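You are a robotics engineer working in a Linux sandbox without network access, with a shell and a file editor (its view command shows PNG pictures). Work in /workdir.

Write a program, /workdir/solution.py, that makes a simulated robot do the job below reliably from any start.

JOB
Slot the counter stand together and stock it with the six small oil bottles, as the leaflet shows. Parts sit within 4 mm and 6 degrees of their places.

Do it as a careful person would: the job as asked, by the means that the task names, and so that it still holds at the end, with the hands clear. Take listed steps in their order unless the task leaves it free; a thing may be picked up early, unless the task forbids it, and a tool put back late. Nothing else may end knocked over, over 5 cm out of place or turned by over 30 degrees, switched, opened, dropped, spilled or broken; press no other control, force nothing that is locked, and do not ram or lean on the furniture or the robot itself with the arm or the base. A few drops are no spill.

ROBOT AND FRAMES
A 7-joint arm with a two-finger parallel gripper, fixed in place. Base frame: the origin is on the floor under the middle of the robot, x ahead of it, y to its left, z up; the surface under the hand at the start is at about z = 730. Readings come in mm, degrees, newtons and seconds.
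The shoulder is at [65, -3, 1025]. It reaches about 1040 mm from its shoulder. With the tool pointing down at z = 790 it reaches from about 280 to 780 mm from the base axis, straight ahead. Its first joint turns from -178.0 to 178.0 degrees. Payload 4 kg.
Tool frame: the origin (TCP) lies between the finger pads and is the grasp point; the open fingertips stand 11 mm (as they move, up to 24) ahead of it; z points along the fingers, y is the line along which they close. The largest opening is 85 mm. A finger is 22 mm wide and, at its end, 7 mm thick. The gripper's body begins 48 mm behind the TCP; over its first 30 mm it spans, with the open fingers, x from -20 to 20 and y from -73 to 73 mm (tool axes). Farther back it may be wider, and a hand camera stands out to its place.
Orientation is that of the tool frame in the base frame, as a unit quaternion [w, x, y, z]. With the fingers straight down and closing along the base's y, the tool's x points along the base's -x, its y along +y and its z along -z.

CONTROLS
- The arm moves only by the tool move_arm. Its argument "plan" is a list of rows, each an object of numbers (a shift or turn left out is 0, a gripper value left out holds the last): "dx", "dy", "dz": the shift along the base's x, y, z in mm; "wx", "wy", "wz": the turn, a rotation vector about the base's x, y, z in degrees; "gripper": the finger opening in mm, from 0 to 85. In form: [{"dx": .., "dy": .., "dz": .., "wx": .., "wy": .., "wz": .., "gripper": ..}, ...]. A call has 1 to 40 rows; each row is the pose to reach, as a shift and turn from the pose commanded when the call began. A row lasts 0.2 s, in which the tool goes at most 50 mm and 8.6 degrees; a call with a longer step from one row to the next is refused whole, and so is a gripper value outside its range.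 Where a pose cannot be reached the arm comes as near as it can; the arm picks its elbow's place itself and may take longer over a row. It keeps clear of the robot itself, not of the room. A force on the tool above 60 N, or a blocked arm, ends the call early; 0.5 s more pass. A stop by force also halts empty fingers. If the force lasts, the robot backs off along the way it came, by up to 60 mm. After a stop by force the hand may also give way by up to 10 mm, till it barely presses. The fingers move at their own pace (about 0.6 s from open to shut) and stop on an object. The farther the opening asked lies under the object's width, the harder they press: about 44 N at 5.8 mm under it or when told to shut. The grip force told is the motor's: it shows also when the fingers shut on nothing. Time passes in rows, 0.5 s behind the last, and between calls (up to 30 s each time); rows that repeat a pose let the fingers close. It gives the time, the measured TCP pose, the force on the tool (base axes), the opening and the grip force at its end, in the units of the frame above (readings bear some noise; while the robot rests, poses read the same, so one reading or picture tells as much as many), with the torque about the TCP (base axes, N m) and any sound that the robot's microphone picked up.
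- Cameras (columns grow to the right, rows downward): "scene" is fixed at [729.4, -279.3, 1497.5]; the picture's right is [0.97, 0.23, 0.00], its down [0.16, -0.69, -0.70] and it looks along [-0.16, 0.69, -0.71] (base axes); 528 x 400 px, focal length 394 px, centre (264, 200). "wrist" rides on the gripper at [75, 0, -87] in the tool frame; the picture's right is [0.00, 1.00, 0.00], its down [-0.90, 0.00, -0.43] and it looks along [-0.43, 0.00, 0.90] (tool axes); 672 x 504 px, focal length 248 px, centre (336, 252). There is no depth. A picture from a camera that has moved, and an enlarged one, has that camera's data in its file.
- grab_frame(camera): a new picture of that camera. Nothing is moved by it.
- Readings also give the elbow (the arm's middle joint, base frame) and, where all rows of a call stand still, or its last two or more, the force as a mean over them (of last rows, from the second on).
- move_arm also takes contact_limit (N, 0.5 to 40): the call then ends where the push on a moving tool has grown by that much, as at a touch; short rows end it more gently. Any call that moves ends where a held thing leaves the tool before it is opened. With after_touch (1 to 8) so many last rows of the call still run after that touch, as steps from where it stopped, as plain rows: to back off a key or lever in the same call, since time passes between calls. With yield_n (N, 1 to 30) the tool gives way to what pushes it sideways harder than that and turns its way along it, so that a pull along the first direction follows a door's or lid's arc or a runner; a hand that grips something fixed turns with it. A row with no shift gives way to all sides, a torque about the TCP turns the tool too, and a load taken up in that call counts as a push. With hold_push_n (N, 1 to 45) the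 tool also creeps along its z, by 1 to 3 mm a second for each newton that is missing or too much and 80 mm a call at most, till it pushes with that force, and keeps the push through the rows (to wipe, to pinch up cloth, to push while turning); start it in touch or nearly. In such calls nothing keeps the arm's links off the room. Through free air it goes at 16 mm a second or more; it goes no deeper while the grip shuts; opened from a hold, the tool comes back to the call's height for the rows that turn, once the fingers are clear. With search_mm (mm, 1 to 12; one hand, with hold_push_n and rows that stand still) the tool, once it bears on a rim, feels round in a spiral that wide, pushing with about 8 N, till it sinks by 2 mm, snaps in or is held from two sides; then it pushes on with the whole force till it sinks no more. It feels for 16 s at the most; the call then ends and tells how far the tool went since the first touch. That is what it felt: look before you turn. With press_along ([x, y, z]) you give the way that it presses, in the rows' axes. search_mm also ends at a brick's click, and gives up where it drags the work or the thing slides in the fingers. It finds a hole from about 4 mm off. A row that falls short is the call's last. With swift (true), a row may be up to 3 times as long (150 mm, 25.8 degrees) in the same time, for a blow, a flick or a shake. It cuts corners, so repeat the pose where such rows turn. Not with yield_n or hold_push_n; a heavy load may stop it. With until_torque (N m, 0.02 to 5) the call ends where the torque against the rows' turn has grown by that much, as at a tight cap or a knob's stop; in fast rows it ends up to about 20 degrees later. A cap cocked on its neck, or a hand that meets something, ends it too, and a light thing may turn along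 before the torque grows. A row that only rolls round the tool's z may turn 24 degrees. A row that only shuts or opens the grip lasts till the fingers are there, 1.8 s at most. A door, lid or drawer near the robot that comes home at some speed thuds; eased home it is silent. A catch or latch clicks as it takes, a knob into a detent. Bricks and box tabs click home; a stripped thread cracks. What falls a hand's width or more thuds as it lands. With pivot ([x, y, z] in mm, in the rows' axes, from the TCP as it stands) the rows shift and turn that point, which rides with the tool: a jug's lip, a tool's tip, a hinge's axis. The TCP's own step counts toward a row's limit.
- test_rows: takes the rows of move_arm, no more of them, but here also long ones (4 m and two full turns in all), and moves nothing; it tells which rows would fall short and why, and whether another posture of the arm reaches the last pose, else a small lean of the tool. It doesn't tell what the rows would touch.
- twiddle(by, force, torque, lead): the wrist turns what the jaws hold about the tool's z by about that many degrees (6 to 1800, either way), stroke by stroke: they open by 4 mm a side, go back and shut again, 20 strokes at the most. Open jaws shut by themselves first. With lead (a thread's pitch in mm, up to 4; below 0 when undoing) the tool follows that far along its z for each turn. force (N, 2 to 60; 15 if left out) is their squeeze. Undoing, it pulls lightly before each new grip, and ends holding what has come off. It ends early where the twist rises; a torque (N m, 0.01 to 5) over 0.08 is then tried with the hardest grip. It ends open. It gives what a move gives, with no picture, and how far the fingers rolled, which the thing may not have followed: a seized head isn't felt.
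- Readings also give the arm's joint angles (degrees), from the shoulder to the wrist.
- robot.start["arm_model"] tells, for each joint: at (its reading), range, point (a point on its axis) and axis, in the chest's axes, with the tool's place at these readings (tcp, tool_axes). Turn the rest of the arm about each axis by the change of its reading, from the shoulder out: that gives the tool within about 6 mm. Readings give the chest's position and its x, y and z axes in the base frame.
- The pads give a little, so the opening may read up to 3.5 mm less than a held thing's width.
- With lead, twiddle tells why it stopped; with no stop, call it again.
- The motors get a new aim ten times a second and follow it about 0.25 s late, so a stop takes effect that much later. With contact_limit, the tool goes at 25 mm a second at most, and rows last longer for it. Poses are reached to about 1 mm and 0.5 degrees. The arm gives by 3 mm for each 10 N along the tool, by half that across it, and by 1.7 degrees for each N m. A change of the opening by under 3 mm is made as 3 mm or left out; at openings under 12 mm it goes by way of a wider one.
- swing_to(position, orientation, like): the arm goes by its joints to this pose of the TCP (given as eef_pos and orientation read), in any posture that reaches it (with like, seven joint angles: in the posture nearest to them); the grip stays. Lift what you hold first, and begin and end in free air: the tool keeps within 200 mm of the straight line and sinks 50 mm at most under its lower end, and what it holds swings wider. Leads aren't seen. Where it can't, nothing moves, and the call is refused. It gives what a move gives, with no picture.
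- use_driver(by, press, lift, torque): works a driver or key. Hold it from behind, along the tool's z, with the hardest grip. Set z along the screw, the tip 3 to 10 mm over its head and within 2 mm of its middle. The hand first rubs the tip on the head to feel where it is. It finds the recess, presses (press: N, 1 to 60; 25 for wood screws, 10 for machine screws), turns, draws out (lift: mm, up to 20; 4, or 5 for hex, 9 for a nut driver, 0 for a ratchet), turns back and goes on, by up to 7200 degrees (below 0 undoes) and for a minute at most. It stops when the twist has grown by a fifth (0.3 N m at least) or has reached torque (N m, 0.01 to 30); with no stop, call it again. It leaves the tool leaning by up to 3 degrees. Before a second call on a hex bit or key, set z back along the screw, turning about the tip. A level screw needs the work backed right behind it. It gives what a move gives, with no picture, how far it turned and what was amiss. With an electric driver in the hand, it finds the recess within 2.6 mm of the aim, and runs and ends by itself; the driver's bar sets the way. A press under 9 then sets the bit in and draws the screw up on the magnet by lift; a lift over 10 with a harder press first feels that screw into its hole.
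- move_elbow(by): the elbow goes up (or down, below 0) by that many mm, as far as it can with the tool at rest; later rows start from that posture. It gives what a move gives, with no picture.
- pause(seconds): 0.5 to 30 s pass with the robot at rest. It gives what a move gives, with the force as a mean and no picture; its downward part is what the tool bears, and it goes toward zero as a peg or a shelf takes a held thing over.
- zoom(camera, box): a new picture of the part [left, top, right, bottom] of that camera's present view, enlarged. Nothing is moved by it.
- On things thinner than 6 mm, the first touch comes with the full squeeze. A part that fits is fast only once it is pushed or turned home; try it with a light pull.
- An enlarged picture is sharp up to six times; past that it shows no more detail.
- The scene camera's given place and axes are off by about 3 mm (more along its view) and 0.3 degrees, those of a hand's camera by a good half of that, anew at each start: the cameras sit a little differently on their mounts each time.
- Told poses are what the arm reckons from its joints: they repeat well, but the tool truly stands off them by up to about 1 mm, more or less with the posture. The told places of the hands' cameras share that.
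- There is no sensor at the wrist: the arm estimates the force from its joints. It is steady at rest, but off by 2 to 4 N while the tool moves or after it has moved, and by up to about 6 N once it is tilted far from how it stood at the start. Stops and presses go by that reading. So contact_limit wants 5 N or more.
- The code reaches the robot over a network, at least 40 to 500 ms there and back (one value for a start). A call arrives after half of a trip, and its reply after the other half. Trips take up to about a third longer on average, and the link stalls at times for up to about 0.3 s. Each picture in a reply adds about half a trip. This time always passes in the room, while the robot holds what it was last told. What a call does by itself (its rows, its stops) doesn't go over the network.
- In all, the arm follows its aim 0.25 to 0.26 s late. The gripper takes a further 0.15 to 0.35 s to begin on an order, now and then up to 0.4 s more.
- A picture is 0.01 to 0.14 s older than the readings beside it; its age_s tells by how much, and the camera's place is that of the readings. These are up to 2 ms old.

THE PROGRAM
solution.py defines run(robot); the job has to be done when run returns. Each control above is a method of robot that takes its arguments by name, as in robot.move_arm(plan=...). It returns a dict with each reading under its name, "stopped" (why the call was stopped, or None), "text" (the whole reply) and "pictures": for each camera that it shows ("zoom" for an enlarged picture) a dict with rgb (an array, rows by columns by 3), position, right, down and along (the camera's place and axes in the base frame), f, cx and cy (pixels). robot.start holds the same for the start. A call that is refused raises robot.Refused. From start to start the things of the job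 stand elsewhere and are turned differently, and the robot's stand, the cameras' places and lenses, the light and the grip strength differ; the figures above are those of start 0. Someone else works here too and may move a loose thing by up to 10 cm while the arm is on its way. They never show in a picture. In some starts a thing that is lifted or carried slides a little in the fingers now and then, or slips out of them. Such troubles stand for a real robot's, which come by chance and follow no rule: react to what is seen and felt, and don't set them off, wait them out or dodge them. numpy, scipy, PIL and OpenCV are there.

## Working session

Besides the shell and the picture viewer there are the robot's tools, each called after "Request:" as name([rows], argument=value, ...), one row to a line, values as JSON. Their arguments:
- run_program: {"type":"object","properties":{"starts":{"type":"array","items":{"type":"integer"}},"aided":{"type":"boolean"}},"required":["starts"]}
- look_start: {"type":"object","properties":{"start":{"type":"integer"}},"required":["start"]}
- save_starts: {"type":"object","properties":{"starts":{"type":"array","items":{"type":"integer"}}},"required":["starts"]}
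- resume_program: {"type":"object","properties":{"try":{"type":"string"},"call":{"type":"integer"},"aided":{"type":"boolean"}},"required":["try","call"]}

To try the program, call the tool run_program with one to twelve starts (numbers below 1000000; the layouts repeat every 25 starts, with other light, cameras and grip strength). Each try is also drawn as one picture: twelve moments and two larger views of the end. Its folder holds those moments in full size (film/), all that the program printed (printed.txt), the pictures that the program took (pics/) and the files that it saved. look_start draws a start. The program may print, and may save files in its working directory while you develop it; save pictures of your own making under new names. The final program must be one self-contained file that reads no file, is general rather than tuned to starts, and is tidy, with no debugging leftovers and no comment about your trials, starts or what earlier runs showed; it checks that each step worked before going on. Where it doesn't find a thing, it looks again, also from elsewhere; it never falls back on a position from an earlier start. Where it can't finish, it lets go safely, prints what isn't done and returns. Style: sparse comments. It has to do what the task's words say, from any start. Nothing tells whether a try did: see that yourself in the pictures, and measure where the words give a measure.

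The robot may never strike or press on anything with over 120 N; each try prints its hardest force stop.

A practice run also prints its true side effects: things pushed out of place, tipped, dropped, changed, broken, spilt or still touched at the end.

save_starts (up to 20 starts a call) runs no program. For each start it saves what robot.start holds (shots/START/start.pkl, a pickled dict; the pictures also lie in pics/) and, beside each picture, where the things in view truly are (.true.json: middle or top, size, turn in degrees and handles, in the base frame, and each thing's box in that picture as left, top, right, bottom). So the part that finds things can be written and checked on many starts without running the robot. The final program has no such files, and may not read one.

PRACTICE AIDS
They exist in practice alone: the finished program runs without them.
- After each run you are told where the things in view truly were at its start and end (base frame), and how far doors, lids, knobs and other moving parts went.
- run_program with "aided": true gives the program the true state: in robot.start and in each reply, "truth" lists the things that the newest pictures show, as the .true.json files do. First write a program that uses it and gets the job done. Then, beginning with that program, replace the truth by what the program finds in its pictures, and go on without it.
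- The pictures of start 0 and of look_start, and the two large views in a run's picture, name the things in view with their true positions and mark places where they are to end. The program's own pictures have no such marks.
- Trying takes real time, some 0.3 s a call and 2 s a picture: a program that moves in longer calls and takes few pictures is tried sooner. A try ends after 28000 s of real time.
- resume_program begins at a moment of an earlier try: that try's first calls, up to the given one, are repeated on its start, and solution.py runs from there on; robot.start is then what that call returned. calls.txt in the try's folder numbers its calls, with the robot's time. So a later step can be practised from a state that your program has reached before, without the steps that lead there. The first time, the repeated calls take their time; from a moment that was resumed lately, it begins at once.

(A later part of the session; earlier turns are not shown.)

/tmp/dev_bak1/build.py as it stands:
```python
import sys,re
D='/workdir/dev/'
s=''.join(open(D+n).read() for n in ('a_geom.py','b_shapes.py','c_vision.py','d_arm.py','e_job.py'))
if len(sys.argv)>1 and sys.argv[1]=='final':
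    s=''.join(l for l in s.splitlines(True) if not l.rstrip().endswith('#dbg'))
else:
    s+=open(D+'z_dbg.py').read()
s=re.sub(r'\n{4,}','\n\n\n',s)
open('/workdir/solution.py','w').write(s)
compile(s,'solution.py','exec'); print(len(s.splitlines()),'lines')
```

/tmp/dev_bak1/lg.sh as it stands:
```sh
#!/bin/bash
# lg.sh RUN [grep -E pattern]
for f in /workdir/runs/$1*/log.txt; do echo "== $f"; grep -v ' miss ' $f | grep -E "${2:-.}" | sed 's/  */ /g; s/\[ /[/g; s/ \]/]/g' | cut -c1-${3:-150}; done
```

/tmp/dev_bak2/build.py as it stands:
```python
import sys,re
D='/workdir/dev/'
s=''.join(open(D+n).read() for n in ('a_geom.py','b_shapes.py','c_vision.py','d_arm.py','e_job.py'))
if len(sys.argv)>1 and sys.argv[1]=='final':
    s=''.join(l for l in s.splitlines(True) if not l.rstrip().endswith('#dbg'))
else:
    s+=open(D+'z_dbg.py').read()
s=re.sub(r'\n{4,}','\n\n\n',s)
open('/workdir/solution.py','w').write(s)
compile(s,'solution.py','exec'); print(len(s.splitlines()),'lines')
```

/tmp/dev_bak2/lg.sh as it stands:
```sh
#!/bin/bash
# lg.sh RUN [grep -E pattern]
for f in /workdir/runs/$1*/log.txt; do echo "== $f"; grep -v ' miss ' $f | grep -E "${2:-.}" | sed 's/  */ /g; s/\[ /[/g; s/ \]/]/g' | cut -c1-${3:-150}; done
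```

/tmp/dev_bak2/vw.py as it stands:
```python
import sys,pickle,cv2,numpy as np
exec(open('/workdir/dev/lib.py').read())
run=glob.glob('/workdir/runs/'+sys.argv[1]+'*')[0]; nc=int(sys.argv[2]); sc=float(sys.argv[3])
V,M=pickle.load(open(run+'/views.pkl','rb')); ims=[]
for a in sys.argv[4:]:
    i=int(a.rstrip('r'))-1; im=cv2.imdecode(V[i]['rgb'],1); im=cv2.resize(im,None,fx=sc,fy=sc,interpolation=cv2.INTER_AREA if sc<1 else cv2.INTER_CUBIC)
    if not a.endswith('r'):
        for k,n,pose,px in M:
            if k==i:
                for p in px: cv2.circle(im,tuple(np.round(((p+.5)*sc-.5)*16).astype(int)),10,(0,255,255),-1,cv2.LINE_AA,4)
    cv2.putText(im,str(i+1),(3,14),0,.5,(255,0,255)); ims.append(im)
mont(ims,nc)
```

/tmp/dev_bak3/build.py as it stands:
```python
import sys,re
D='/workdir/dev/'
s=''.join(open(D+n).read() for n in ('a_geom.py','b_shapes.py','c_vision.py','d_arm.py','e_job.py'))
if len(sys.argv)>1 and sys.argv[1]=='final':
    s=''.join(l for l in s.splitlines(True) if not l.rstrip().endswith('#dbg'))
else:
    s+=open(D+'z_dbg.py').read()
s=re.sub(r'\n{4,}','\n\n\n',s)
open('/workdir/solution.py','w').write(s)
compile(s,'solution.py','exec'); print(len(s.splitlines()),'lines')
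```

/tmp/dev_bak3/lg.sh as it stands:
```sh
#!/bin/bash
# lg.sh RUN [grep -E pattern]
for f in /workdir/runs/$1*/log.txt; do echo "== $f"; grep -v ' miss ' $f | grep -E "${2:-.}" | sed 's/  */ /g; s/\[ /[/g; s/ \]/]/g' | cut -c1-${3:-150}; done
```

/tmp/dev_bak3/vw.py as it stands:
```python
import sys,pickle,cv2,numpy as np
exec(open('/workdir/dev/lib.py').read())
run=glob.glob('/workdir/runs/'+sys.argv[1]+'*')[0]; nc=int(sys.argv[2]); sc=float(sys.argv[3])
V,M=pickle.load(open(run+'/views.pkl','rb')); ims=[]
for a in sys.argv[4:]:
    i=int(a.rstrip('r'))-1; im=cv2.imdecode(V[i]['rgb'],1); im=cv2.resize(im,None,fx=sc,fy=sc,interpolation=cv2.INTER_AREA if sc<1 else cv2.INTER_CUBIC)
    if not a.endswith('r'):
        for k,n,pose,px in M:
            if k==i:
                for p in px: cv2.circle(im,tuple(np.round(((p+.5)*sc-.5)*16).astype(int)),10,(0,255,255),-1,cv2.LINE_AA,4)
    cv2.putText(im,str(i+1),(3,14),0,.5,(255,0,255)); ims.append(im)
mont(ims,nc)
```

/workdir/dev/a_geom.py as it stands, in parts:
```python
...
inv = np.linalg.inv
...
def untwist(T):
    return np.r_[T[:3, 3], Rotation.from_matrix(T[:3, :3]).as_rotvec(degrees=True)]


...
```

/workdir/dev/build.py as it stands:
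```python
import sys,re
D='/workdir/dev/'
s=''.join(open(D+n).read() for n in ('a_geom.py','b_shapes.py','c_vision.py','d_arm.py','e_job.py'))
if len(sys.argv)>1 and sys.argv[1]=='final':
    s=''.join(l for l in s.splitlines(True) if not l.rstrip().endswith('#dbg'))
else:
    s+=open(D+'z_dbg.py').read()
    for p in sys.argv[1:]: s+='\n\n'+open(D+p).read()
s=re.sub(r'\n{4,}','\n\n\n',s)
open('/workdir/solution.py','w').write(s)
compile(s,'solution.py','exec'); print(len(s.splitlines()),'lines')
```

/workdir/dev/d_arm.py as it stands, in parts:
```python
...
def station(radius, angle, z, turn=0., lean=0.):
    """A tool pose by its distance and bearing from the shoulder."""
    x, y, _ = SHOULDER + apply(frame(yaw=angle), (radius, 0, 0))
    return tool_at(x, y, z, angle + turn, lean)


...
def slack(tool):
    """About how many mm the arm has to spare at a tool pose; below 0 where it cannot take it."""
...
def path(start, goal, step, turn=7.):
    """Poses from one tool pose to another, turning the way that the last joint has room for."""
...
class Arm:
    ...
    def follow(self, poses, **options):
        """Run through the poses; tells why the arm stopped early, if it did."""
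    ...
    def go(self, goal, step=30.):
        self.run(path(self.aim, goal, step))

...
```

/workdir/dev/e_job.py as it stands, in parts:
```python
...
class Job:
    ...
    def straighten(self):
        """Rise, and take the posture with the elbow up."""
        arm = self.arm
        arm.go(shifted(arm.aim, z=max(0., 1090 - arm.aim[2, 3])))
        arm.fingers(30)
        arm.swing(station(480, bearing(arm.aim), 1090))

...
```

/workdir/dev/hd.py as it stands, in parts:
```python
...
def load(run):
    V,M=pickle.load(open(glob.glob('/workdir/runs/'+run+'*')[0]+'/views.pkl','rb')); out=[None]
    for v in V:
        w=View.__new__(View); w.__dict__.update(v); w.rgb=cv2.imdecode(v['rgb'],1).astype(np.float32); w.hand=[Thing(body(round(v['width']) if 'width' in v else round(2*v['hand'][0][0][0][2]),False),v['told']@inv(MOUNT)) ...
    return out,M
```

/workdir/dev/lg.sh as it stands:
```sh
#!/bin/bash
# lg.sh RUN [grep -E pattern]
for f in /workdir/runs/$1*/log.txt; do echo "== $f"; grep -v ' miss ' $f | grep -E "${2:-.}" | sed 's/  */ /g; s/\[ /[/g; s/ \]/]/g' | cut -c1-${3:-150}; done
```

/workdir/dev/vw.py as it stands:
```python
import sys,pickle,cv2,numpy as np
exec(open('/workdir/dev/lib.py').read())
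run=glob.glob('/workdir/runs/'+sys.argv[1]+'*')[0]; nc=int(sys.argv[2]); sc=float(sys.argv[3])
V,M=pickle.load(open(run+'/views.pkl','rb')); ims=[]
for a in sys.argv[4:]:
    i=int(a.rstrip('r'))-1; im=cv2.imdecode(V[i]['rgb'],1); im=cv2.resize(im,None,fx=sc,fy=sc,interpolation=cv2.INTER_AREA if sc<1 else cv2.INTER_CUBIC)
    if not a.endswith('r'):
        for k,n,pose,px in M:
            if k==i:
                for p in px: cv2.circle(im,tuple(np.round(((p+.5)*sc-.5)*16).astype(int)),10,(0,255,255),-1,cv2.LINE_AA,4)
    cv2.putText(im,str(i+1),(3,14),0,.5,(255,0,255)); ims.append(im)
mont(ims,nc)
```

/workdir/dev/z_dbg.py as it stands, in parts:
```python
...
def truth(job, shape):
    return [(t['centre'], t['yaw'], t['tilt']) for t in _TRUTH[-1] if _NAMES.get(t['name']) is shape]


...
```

View /tmp/m.png

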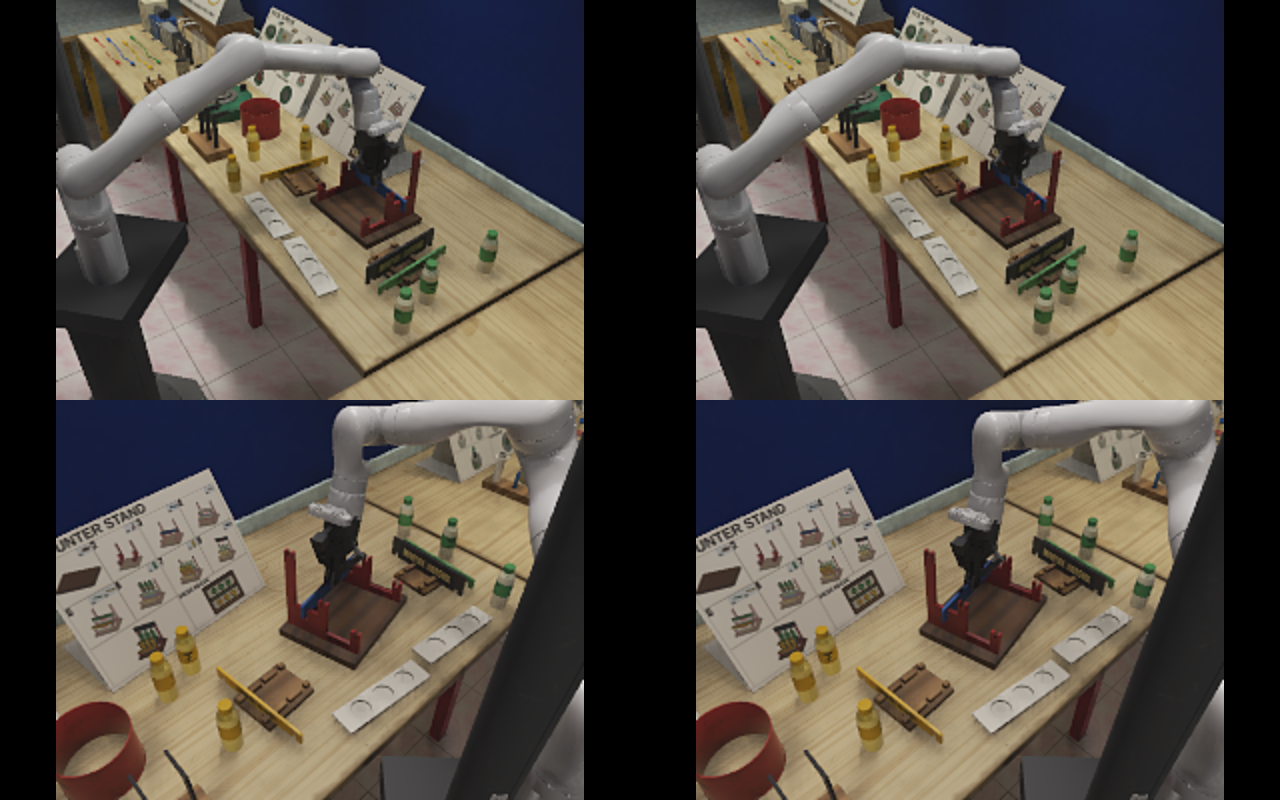

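```bash
cd /workdir && dev/lg.sh 022_start2 '.' 150 | tail -32; python - <<'EOF'
import pickle,glob
for run in ['022_start2']:
    T=pickle.load(open(f'runs/{run}/truth.pkl','rb'))
    last=None
    for i,tt in enumerate(T):
        s=[(t['name'][:7],t['centre'],t['yaw'],t['tilt']) for t in tt if t['name'] in('stand foot','side panel')]
        if s!=last and i>12: print(i+1,s)
        last=s
    print([t for t in T[8] if 'holder' in t['name']])
EOF
python dev/vw.py 024_start30 2 1 29r 30r
```

```text
[12|39] found green bottle 1.45 [574.11 -35.15] 0 err [-1.1 2.1 0.2] tilt 0 
[12|39] weak green bottle 0.7 [29.64 891.2] 0 err [543.4 -924.2 0.2] tilt 0 
[12|39] found yellow bottle 1.68 [214.54 585.21] 0 err [-0.5 0.8 0.2] tilt 0 
[12|39] found yellow bottle 1.46 [171.96 490.8] 0 err [-1. 0.2 0.2] tilt 0 
[12|39] found yellow bottle 1.34 [243.06 428.25] 0 err [-1.1 0.8 0.2] tilt 0 
[16|51] foot [-0.05 -0.21 0. 0. 0. 0.03] 0.89
[16|51] found side panel 1.57 [376.82 517.39] 51 err [-0. 1. -0.5] tilt 0 
[16|51] found side panel 1.41 [638.36 140.49] 43 err [-0.7 1.3 -0.5] tilt 0 
[16|51] found cross brace 1.65 [344.43 543.69] 50 err [0.1 1.9 0.] tilt 0 
[16|51] found sign board 1.31 [666.51 109.59] 43 err [-0.1 0.6 -0.5] tilt 0 
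[16|51] found green rail 1.69 [694.94 78.72] 43 err [-0.5 0.8 0.] tilt 0 
[16|51] weak green rail 0.72 [-44.41 778.93] 161 err [-925.3 423.1 0.] tilt 0 
[16|51] found yellow rail 1.46 [312.14 570.45] 50 err [-0.3 1.2 0.] tilt 0 
[16|51] found shelf 1.79 [289.22 272.39] 132 err [1.3 0.5 0.] tilt 0 
[16|51] found shelf 1.74 [458.67 117.33] 141 err [0.9 -0.1 0.] tilt 0 
[16|51] found green bottle 1.65 [665.11 -15.62] 0 err [-1.1 -0.4 0.2] tilt 0 
[16|51] found green bottle 1.6 [865.12 185.74] 0 err [-1.1 0.3 0.2] tilt 0 
[16|51] found green bottle 1.53 [574.43 -34.65] 0 err [-1.4 1.6 0.2] tilt 0 
[16|51] weak green bottle 0.78 [28.53 891.2] 0 err [544.5 -924.2 0.2] tilt 0 
[16|51] found yellow bottle 1.71 [214.65 585.23] 0 err [-0.7 0.8 0.2] tilt 0 
[16|51] found yellow bottle 1.58 [172.15 490.91] 0 err [-1.1 0.1 0.2] tilt 0 
[16|51] found yellow bottle 1.57 [242.88 428.72] 0 err [-0.9 0.3 0.2] tilt 0 
[16|51] stock 0 missing
[16|53] fingers 30 30.1 
[16|54] swing [-14.6, 23.0, -0.5, 69.2, 0.2, 87.7, 0.0] [-0.38 0.03 -0.35 0.01 0.11 0.16]
[16|54] pick side panel [2. 0. 81.56] lean 26
[16|55] fingers 30 30.1 
[17|58] sight [0.69 0.28 0. 0. 0. 0.] 0.97 err [-0.7 0.7 -0.5] tilt 0
[19|63] sight [0.34 0.21 0. 0. 0. 0.03] 0.98 err [-1.1 0.5 -0.5] tilt 0
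[19|64] fingers 0 8.8 
[19|64] width 8.8 [1.9 -0.8 -1.6] 39.5
[19|66] TROUBLE the arm was stopped: it fell short ('side panel', array([444.37, 400.48, 766.81]))
[{'name': 'board holder', 'centre': [666.0, 110.0, 742.0], 'size': [120.0, 100.0, 24.0], 'yaw': -47.0, 'tilt': 0, 'foot_top_z': [730.0, 753.0]}]
```

View /tmp/m.png

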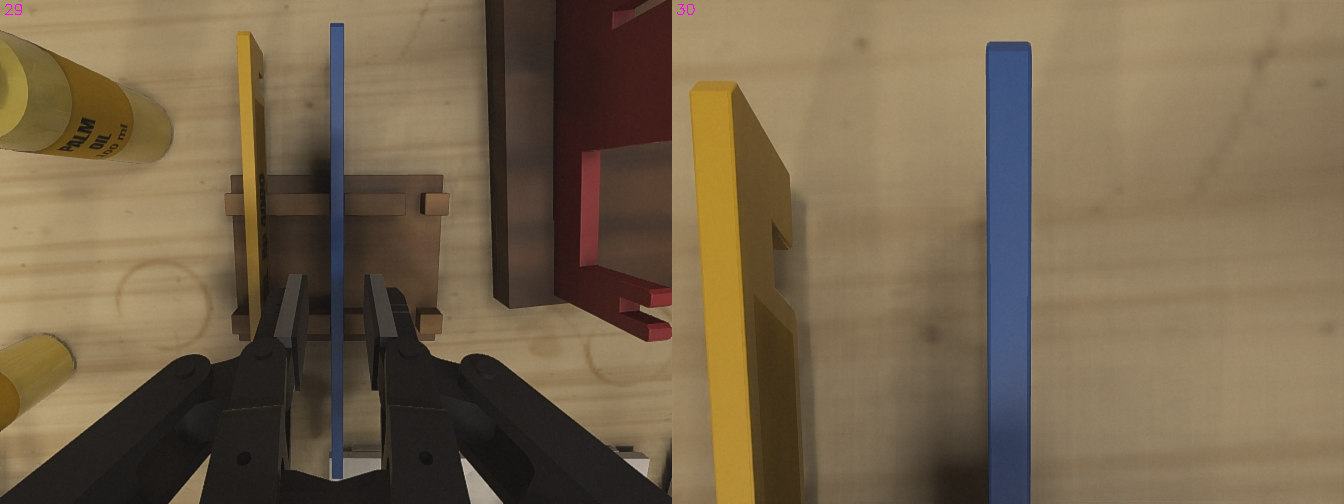

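```bash
cd /workdir && grep -E '^\[(17|18|19)\|' runs/022_start2/log.txt | sed 's/  */ /g' | cut -c1-190; cat runs/022_start2/printed.txt | tail -5; tail -8 runs/022_start2/calls.txt; grep 'lens\|found foot' runs/022_start2/log.txt; python -c "
from PIL import Image
import os
fs=sorted(os.listdir('runs/022_start2/film'))
print(fs)
ims=[Image.open('runs/022_start2/film/'+f) for f in fs[-4:]]
w,h=ims[0].size
W=Image.new('RGB',(2*w,2*h))
for i,im in enumerate(ims): W.paste(im,((i%2)*w,(i//2)*h))
W.save('/tmp/m.png')"
```

```text
[17|58] sight [0.69 0.28 0. 0. 0. 0. ] 0.97 err [-0.7 0.7 -0.5] tilt 0
[17|59] miss [ 0.1 0.2 -0.86] [-0.12 0.12 0.13] F [ 0.4 -0.9 0.8] [-0.22, 0.18, 0.11] j [50.9, 35.8, -15.1, 96.0, 31.0, 26.7, -35.7] 
[17|60] miss [-0. -0.3 -0.56] [-0.2 0.08 0.01] F [ 2.3 -0.5 -1.5] [0.05, 0.41, 0.02] j [54.8, 41.4, -9.1, 99.2, 36.6, 17.3, -42.6] 
[19|63] sight [0.34 0.21 0. 0. 0. 0.03] 0.98 err [-1.1 0.5 -0.5] tilt 0
[19|64] fingers 0 8.8 
[19|64] width 8.8 [ 1.9 -0.8 -1.6] 39.5
[19|65] miss [-0. 0.1 -0.16] [-0.09 0.13 0.03] F [ 0.6 0.9 -1.5] [-0.26, 0.19, -0.13] j [52.9, 39.2, -12.0, 98.1, 35.1, 21.0, -40.4] 
[19|66] miss [-0.89 2.75 4.8 ] [0.99 0.29 0.48] F [-3.6 1.5 5.5] [0.33, 0.17, 0.16] j [45.6, 33.5, -4.4, 109.4, 33.4, 13.4, -44.4] 
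[19|66] TROUBLE the arm was stopped: it fell short ('side panel', array([444.37, 400.48, 766.81]))
[19|67] miss [ 1.6 -2.7 -5. ] [-1.12 -0.07 -0.4 ] F [ 1.1 -0.7 -2. ] [0.01, 0.23, 0.06] j [43.4, 31.0, -7.7, 107.4, 31.4, 19.3, -41.7] 
Not done: the arm was stopped: it fell short
["[19|66] TROUBLE the arm was stopped: it fell short ('side panel', array([444.37, 400.48, 7"] 0 done
views 19 time 168.7 cpu 69
60 159.5 s move_arm
61 160.6 s pause
62 160.8 s zoom
63 161.1 s zoom
64 162.7 s move_arm
65 164.3 s move_arm
66 166.6 s move_arm
67 168.7 s move_arm
[2|9]   found foot 1.54 [502.99 318.52] 125 err [2.7 3.  0. ] tilt 0 
[7|24] lens [-1.02  0.9   3.6  -0.11 -0.01  0.06 -0.07  1.79 -0.07] 0.9917355371900827
['00_0s.png', '01_17s.png', '02_24s.png', '03_35s.png', '04_44s.png', '05_55s.png', '06_63s.png', '07_94s.png', '08_99s.png', '09_141s.png', '10_153s.png', '11_169s.png']
```

View /tmp/m.png

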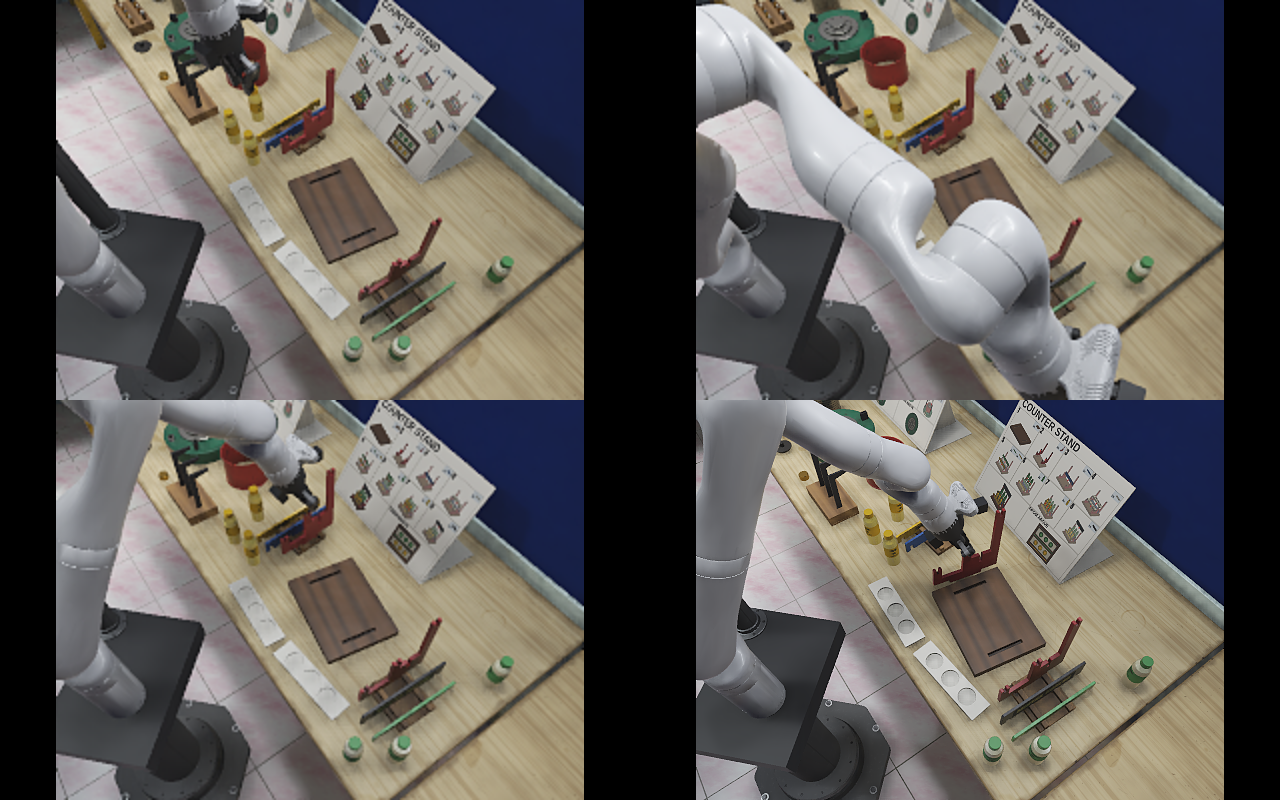

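```bash
cd /workdir && cat > dev/p_sing.py <<'EOF'
def run(robot):
    job = Job(robot); arm = job.arm
    job.straighten()
    def rows(poses):
        return [dict(zip(('dx', 'dy', 'dz', 'wx', 'wy', 'wz'), map(float, np.r_[T[:3, 3] - arm.aim[:3, 3], untwist(T @ inv(arm.aim))[3:]]))) for T in poses]
    first = True
    for turn, back in ((0, -20), (8, -30), (25, -30), (-50, 30), (-90, 90)):
        job.straighten()
        arm.go(station(560, -20, 1000))
        for goal in (station(540, -20, 930, turn, 66), station(600, -20, 1000, back, 40), station(620, -20, 1000, 90, 16)):
            poses = path(arm.aim, goal, 25)
            r = robot.test_rows(plan=rows(poses))
            if first: print({k: v for k, v in r.items() if k != 'text'}); first = False
            t0 = arm.reply['time']
            st = arm.follow(poses)
            print(turn, len(poses), round(arm.reply['time'] - t0, 1), np.round(arm.joints).astype(int), round(slack(goal)), untwist(inv(goal) @ arm.pose).round(1), st, '|', r['text'][:200])
EOF
python dev/build.py p_sing.py
```

```text
1426 lines
```

Request:
run_program(starts=[0])

```text
start 0: the program crashed; ended at 29 s after 14 calls; force stops 0; side effects: none; picture: runs/025_start0/film.png
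truly, at the start (base frame, mm): stand foot middle [587.0, 397.0, 740.0], turned -54.0 degrees; side panel middle [444.0, 526.0, 845.0], turned -34.0 degrees; side panel middle [686.0, 240.0, 845.0], turned -55.0 degrees; cross brace middle [410.0, 549.0, 760.0], turned 56.0 degrees; yellow price rail middle [375.0, 573.0, 756.0], turned 56.0 degrees; green price rail middle [734.0, 171.0, 756.0], turned 35.0 degrees; sign board middle [710.0, 206.0, 769.0], turned 35.0 degrees; bottle shelf middle [330.0, 312.0, 736.0], turned -54.0 degrees; small palm oil bottle middle [219.0, 440.0, 788.0], turned 34.0 degrees; small palm oil bottle middle [343.0, 675.0, 788.0], turned 120.0 degrees; small palm oil bottle middle [278.0, 570.0, 788.0], turned 38.0 degrees; bottle shelf middle [520.0, 136.0, 736.0], turned -40.0 degrees; small coconut oil bottle middle [715.0, 55.0, 788.0], turned -65.0 degrees; small coconut oil bottle middle [880.0, 211.0, 788.0], turned 133.0 degrees; small coconut oil bottle middle [614.0, 17.0, 788.0], turned -113.0 degrees; pan rest middle [98.0, 622.0, 807.0], turned -135.0 degrees
truly, at the end (base frame, mm): stand foot middle [587.0, 397.0, 740.0], turned -54.0 degrees; side panel middle [444.0, 526.0, 845.0], turned -34.0 degrees; side panel middle [686.0, 240.0, 845.0], turned -55.0 degrees; cross brace middle [410.0, 549.0, 760.0], turned 56.0 degrees; yellow price rail middle [375.0, 573.0, 756.0], turned 56.0 degrees; green price rail middle [734.0, 171.0, 756.0], turned 35.0 degrees; sign board middle [710.0, 206.0, 769.0], turned 35.0 degrees; bottle shelf middle [330.0, 312.0, 736.0], turned -54.0 degrees; small palm oil bottle middle [219.0, 440.0, 788.0], turned 34.0 degrees; small palm oil bottle middle [343.0, 675.0, 788.0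], turned 120.0 degrees; small palm oil bottle middle [278.0, 570.0, 788.0], turned 38.0 degrees; bottle shelf middle [520.0, 136.0, 736.0], turned -40.0 degrees; small coconut oil bottle middle [715.0, 55.0, 788.0], turned -65.0 degrees; small coconut oil bottle middle [880.0, 211.0, 788.0], turned 133.0 degrees; small coconut oil bottle middle [614.0, 17.0, 788.0], turned -113.0 degrees
{'stopped': None, 'every row is in reach': '', 'pictures': {}}
0 10 3.9 [-40  39 -26 142  -9 -65  18] -16 [ 0.  -0.6 -0.2 -0.1  0.2 -0. ] None | every row is in reach
0 7 3.0 [ -28   24  -24  102 -119  -34  103] 194 [-0.2  0.1  0.2 -0.2  0.3  0. ] None | every row is in reach
0 20 3.5 [ -59   80 -121   79  -92  -95  175] 41 [ -0.6  -9.2  -0.2 -19.1  10.6  47.8] it fell short | would fall short: row 12, 13, 14, 15, 16, 17, 18, 19, 20 (row 12: joint 7 at its end (1 is at the shoulder); short by 1.0 mm and 7.0 degrees; another posture of the arm reaches the last pose)
Traceback (most recent call last):
  File "solution.py", line 1418, in run
    job.straighten()
    ~~~~~~~~~~~~~~^^
  File "solution.py", line 1083, in straighten
    arm.go(shifted(arm.aim, z=max(0., 1090 - arm.aim[2, 3])))
    ~~~~~~^^^^^^^^^^^^^^^^^^^^^^^^^^^^^^^^^^^^^^^^^^^^^^^^^^^
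  File "solution.py", line 703, in go
    self.run(path(self.aim, goal, step))
    ~~~~~~~~^^^^^^^^^^^^^^^^^^^^^^^^^^^^
  File "solution.py", line 700, in run
    raise Trouble(f'the arm was stopped: {stopped}')
<run_path>.Trouble: the arm was stopped: it fell short
```

```bash
cd /workdir && ls shots; python - <<'EOF'
import pickle,glob
s=pickle.load(open(sorted(glob.glob('shots/*/start.pkl'))[0],'rb'))
m=s['arm_model']
for k,v in m.items():
    if isinstance(v,list) and isinstance(v[0],dict):
        for j in v: print(j)
    else: print(k,v)
EOF
for s in 2 3 7; do dev/lg.sh 021_start$s 'sits' 130 | tail -14; done
```

```text
0
1
10
11
2
3
4
5
6
7
8
9
at [61.57, 17.79, -1.91, 88.7, 0.64, 73.49, 116.47]
range [[-175.0, 175.0], [-126.0, 126.0], [-175.0, 175.0], [2.0, 145.0], [-175.0, 175.0], [-117.0, 117.0], [-175.0, 175.0]]
point [[60.0, 0.0, -128.4], [64.7, -2.6, 0.0], [100.9, 50.9, 200.3], [125.9, 110.3, 400.7], [209.1, 292.1, 341.6], [254.2, 383.2, 311.6], [254.2, 383.3, 144.1]]
axis [[0.0, 0.0, 1.0], [-0.8794, 0.4761, 0.0], [-0.1455, -0.2687, -0.9522], [-0.894, 0.4479, 0.0102], [-0.427, -0.8586, 0.2837], [-0.8955, 0.4451, -0.0006], [-0.0007, -0.0002, 1.0]]
slides [False, False, False, False, False, False, False]
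tcp [254.3, 383.3, 2.1]
tool_axes [[-1.0, -0.0008, -0.0007], [-0.0008, 1.0, 0.0002], [0.0007, 0.0002, -1.0]]
[137|594] sits side panel [-0.51 0.5 0.31 2.29 0.09 0.13] 0.84 err [-1.2 -2.8 0.5] tilt 2
[137|594] sits side panel [-0.41 0.25 0.73 1.93 -0.06 0.02] 0.82 err [-1.1 -2.3 0.5] tilt 2
[137|594] sits cross brace [0.92 -0.31 0.64 -0.19 0.25 -0.01] 0.75 err [0.1 -1.1 2.] tilt 1
[137|594] sits shelf [0.82 -0.49 0.62 -0.47 -0.09 -0.05] 0.96 err [0.1 -1.4 0.] tilt 0
[137|594] sits shelf [2.1 -0.31 0.01 0.26 -0.21 -0.04] 0.81 err [1.5 -0.9 0.] tilt 0
[137|594] sits green rail [3.24 -0.32 0.74 0.16 0.19 -0.02] 0.94 err [2.5 -0.5 1.] tilt 0
[137|594] sits yellow rail [1.75 -0.71 0.58 -0.13 -0.49 0.17] 0.97 err [1.1 -1. 1.] tilt 0
[137|594] sits green bottle [1.83 -0.4 1.92 1.01 0.22 0.] 0.69 err [1.3 -2.3 0.3] tilt 0
[137|594] sits green bottle [2.37 -0.03 1.98 0.92 -0.09 0.] 0.67 err [0.9 -1.7 0.3] tilt 0
[137|594] sits green bottle [3.44 0.54 2.06 0.88 -0.3 0.] 0.64 err [1.9 -0.9 0.3] tilt 0
[137|594] sits yellow bottle [0.51 -0.79 1.31 0.38 0.21 -0.] 0.93 err [-0.3 -1.4 0.3] tilt 0
[137|594] sits yellow bottle [0.58 0.5 1.48 0.36 -0.09 0.] 0.92 err [-0.7 -0.8 0.3] tilt 0
[137|594] sits yellow bottle [1.05 0.23 1.6 0.32 -0.27 -0.] 0.91 err [-0.3 -0.8 0.3] tilt 0
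[137|594] sits sign board [6.55 0.51 0.25 0.79 -0.11 -0.06] 0.97 err [6. -0.3 0.5] tilt 0
[115|535] sits side panel [-0.54 0.19 0.1 1.18 0.13 0.02] 0.84 err [-1.1 -1.2 0.5] tilt 1
[115|535] sits side panel [-0.7 0.19 0.32 0.8 0.04 -0.31] 0.88 err [-0.8 -0.5 0.5] tilt 1
[115|535] sits cross brace [0.66 -0.52 1.01 -0.02 -0.45 -0.06] 0.75 err [-0.6 -1. 1.] tilt 1
[115|535] sits shelf [0.16 -0.59 0.15 -0.72 0.16 0.05] 0.96 err [-0.9 -1.5 0.] tilt 0
[115|535] sits shelf [1.01 -0.45 -0.2 0.63 0.02 -0.02] 0.88 err [0.3 -0.5 0.] tilt 0
[115|535] sits green rail [1.68 -0.29 0.99 0.3 0.68 -0.05] 0.92 err [0.8 -0.9 1.] tilt 1
[115|535] sits yellow rail [0.51 -0.86 1.13 -0.01 0.73 -0.02] 0.97 err [0. -0.6 1.] tilt 1
[115|535] sits green bottle [0.4 1.09 0.95 0.72 0.3 -0.] 0.78 err [-0.2 -0.3 0.2] tilt 0
[115|535] sits green bottle [1.62 0.95 1.4 0.94 0.06 -0.] 0.73 err [0.8 -1.3 0.2] tilt 0
[115|535] sits green bottle [0.78 -0.13 1.16 1. -0.25 -0.] 0.76 err [-1. -1.7 0.2] tilt 0
[115|535] sits yellow bottle [0.42 -0.24 0.7 0.29 0.14 -0.] 0.91 err [0.1 -1.7 0.2] tilt 0
[115|535] sits yellow bottle [0.05 0.46 0.83 0.24 -0.04 -0.] 0.91 err [-0.5 -0.2 0.2] tilt 0
[115|535] sits yellow bottle [-0.09 -0.02 0.87 0.34 -0.2 -0.] 0.89 err [-0.9 -0.9 0.2] tilt 0
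[115|535] sits sign board [3.31 0.21 0.14 0.75 0.01 -0.06] 0.98 err [2.5 -0.7 0.5] tilt 0
[116|497] sits side panel [-0.58 0.34 0.44 0.96 0.26 -0.12] 0.83 err [1.6 -2. 0.5] tilt 1
[116|497] sits side panel [-0.84 0.09 0.98 0.28 0.23 0.01] 0.86 err [0.6 -1.6 0.5] tilt 0
[116|497] sits cross brace [0.36 -0.51 1.36 0.02 -0.2 -0.07] 0.85 err [1.5 1. 1.] tilt 1
[116|497] sits shelf [0.1 -0.48 0.51 -1.15 0.03 0.06] 0.94 err [0.7 1.2 0.] tilt 0
[116|497] sits shelf [0.39 -0.29 0.03 0.06 -0.21 -0.22] 0.88 err [1.5 1. 0.] tilt 0
[116|497] sits green rail [0.8 -0.17 0.47 0.27 -0.29 0.05] 0.95 err [1.1 1.1 0.] tilt 0
[116|497] sits yellow rail [0.41 -0.52 0.71 0.02 -0.47 -0.04] 0.96 err [1.1 0.6 0.] tilt 0
[116|497] sits green bottle [-0.04 0.19 1.86 0.86 0.09 0.] 0.67 err [1.2 0.4 0.2] tilt 0
[116|497] sits green bottle [0.98 -0.5 1.83 0.71 -0.16 0.] 0.71 err [1.4 -0.4 0.2] tilt 0
[116|497] sits green bottle [1.79 0.43 1.72 0.62 -0.34 0.] 0.7 err [2.5 0.8 0.2] tilt 0
[116|497] sits yellow bottle [0.91 -0.28 1.02 0.02 0.13 0.] 0.93 err [1.8 0.6 0.2] tilt 0
[116|497] sits yellow bottle [0.11 -0.57 1.16 0.05 -0.07 -0.] 0.92 err [0. 0.5 0.2] tilt 0
[116|497] sits yellow bottle [1.39 0.12 1.71 0.25 -0.27 0.] 0.9 err [1.7 1. 0.2] tilt 0
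[116|497] sits sign board [0.6 0.68 6.68 0.54 3.39 -0.07] 0.93 err [3.3 0.8 6.5] tilt 4
```

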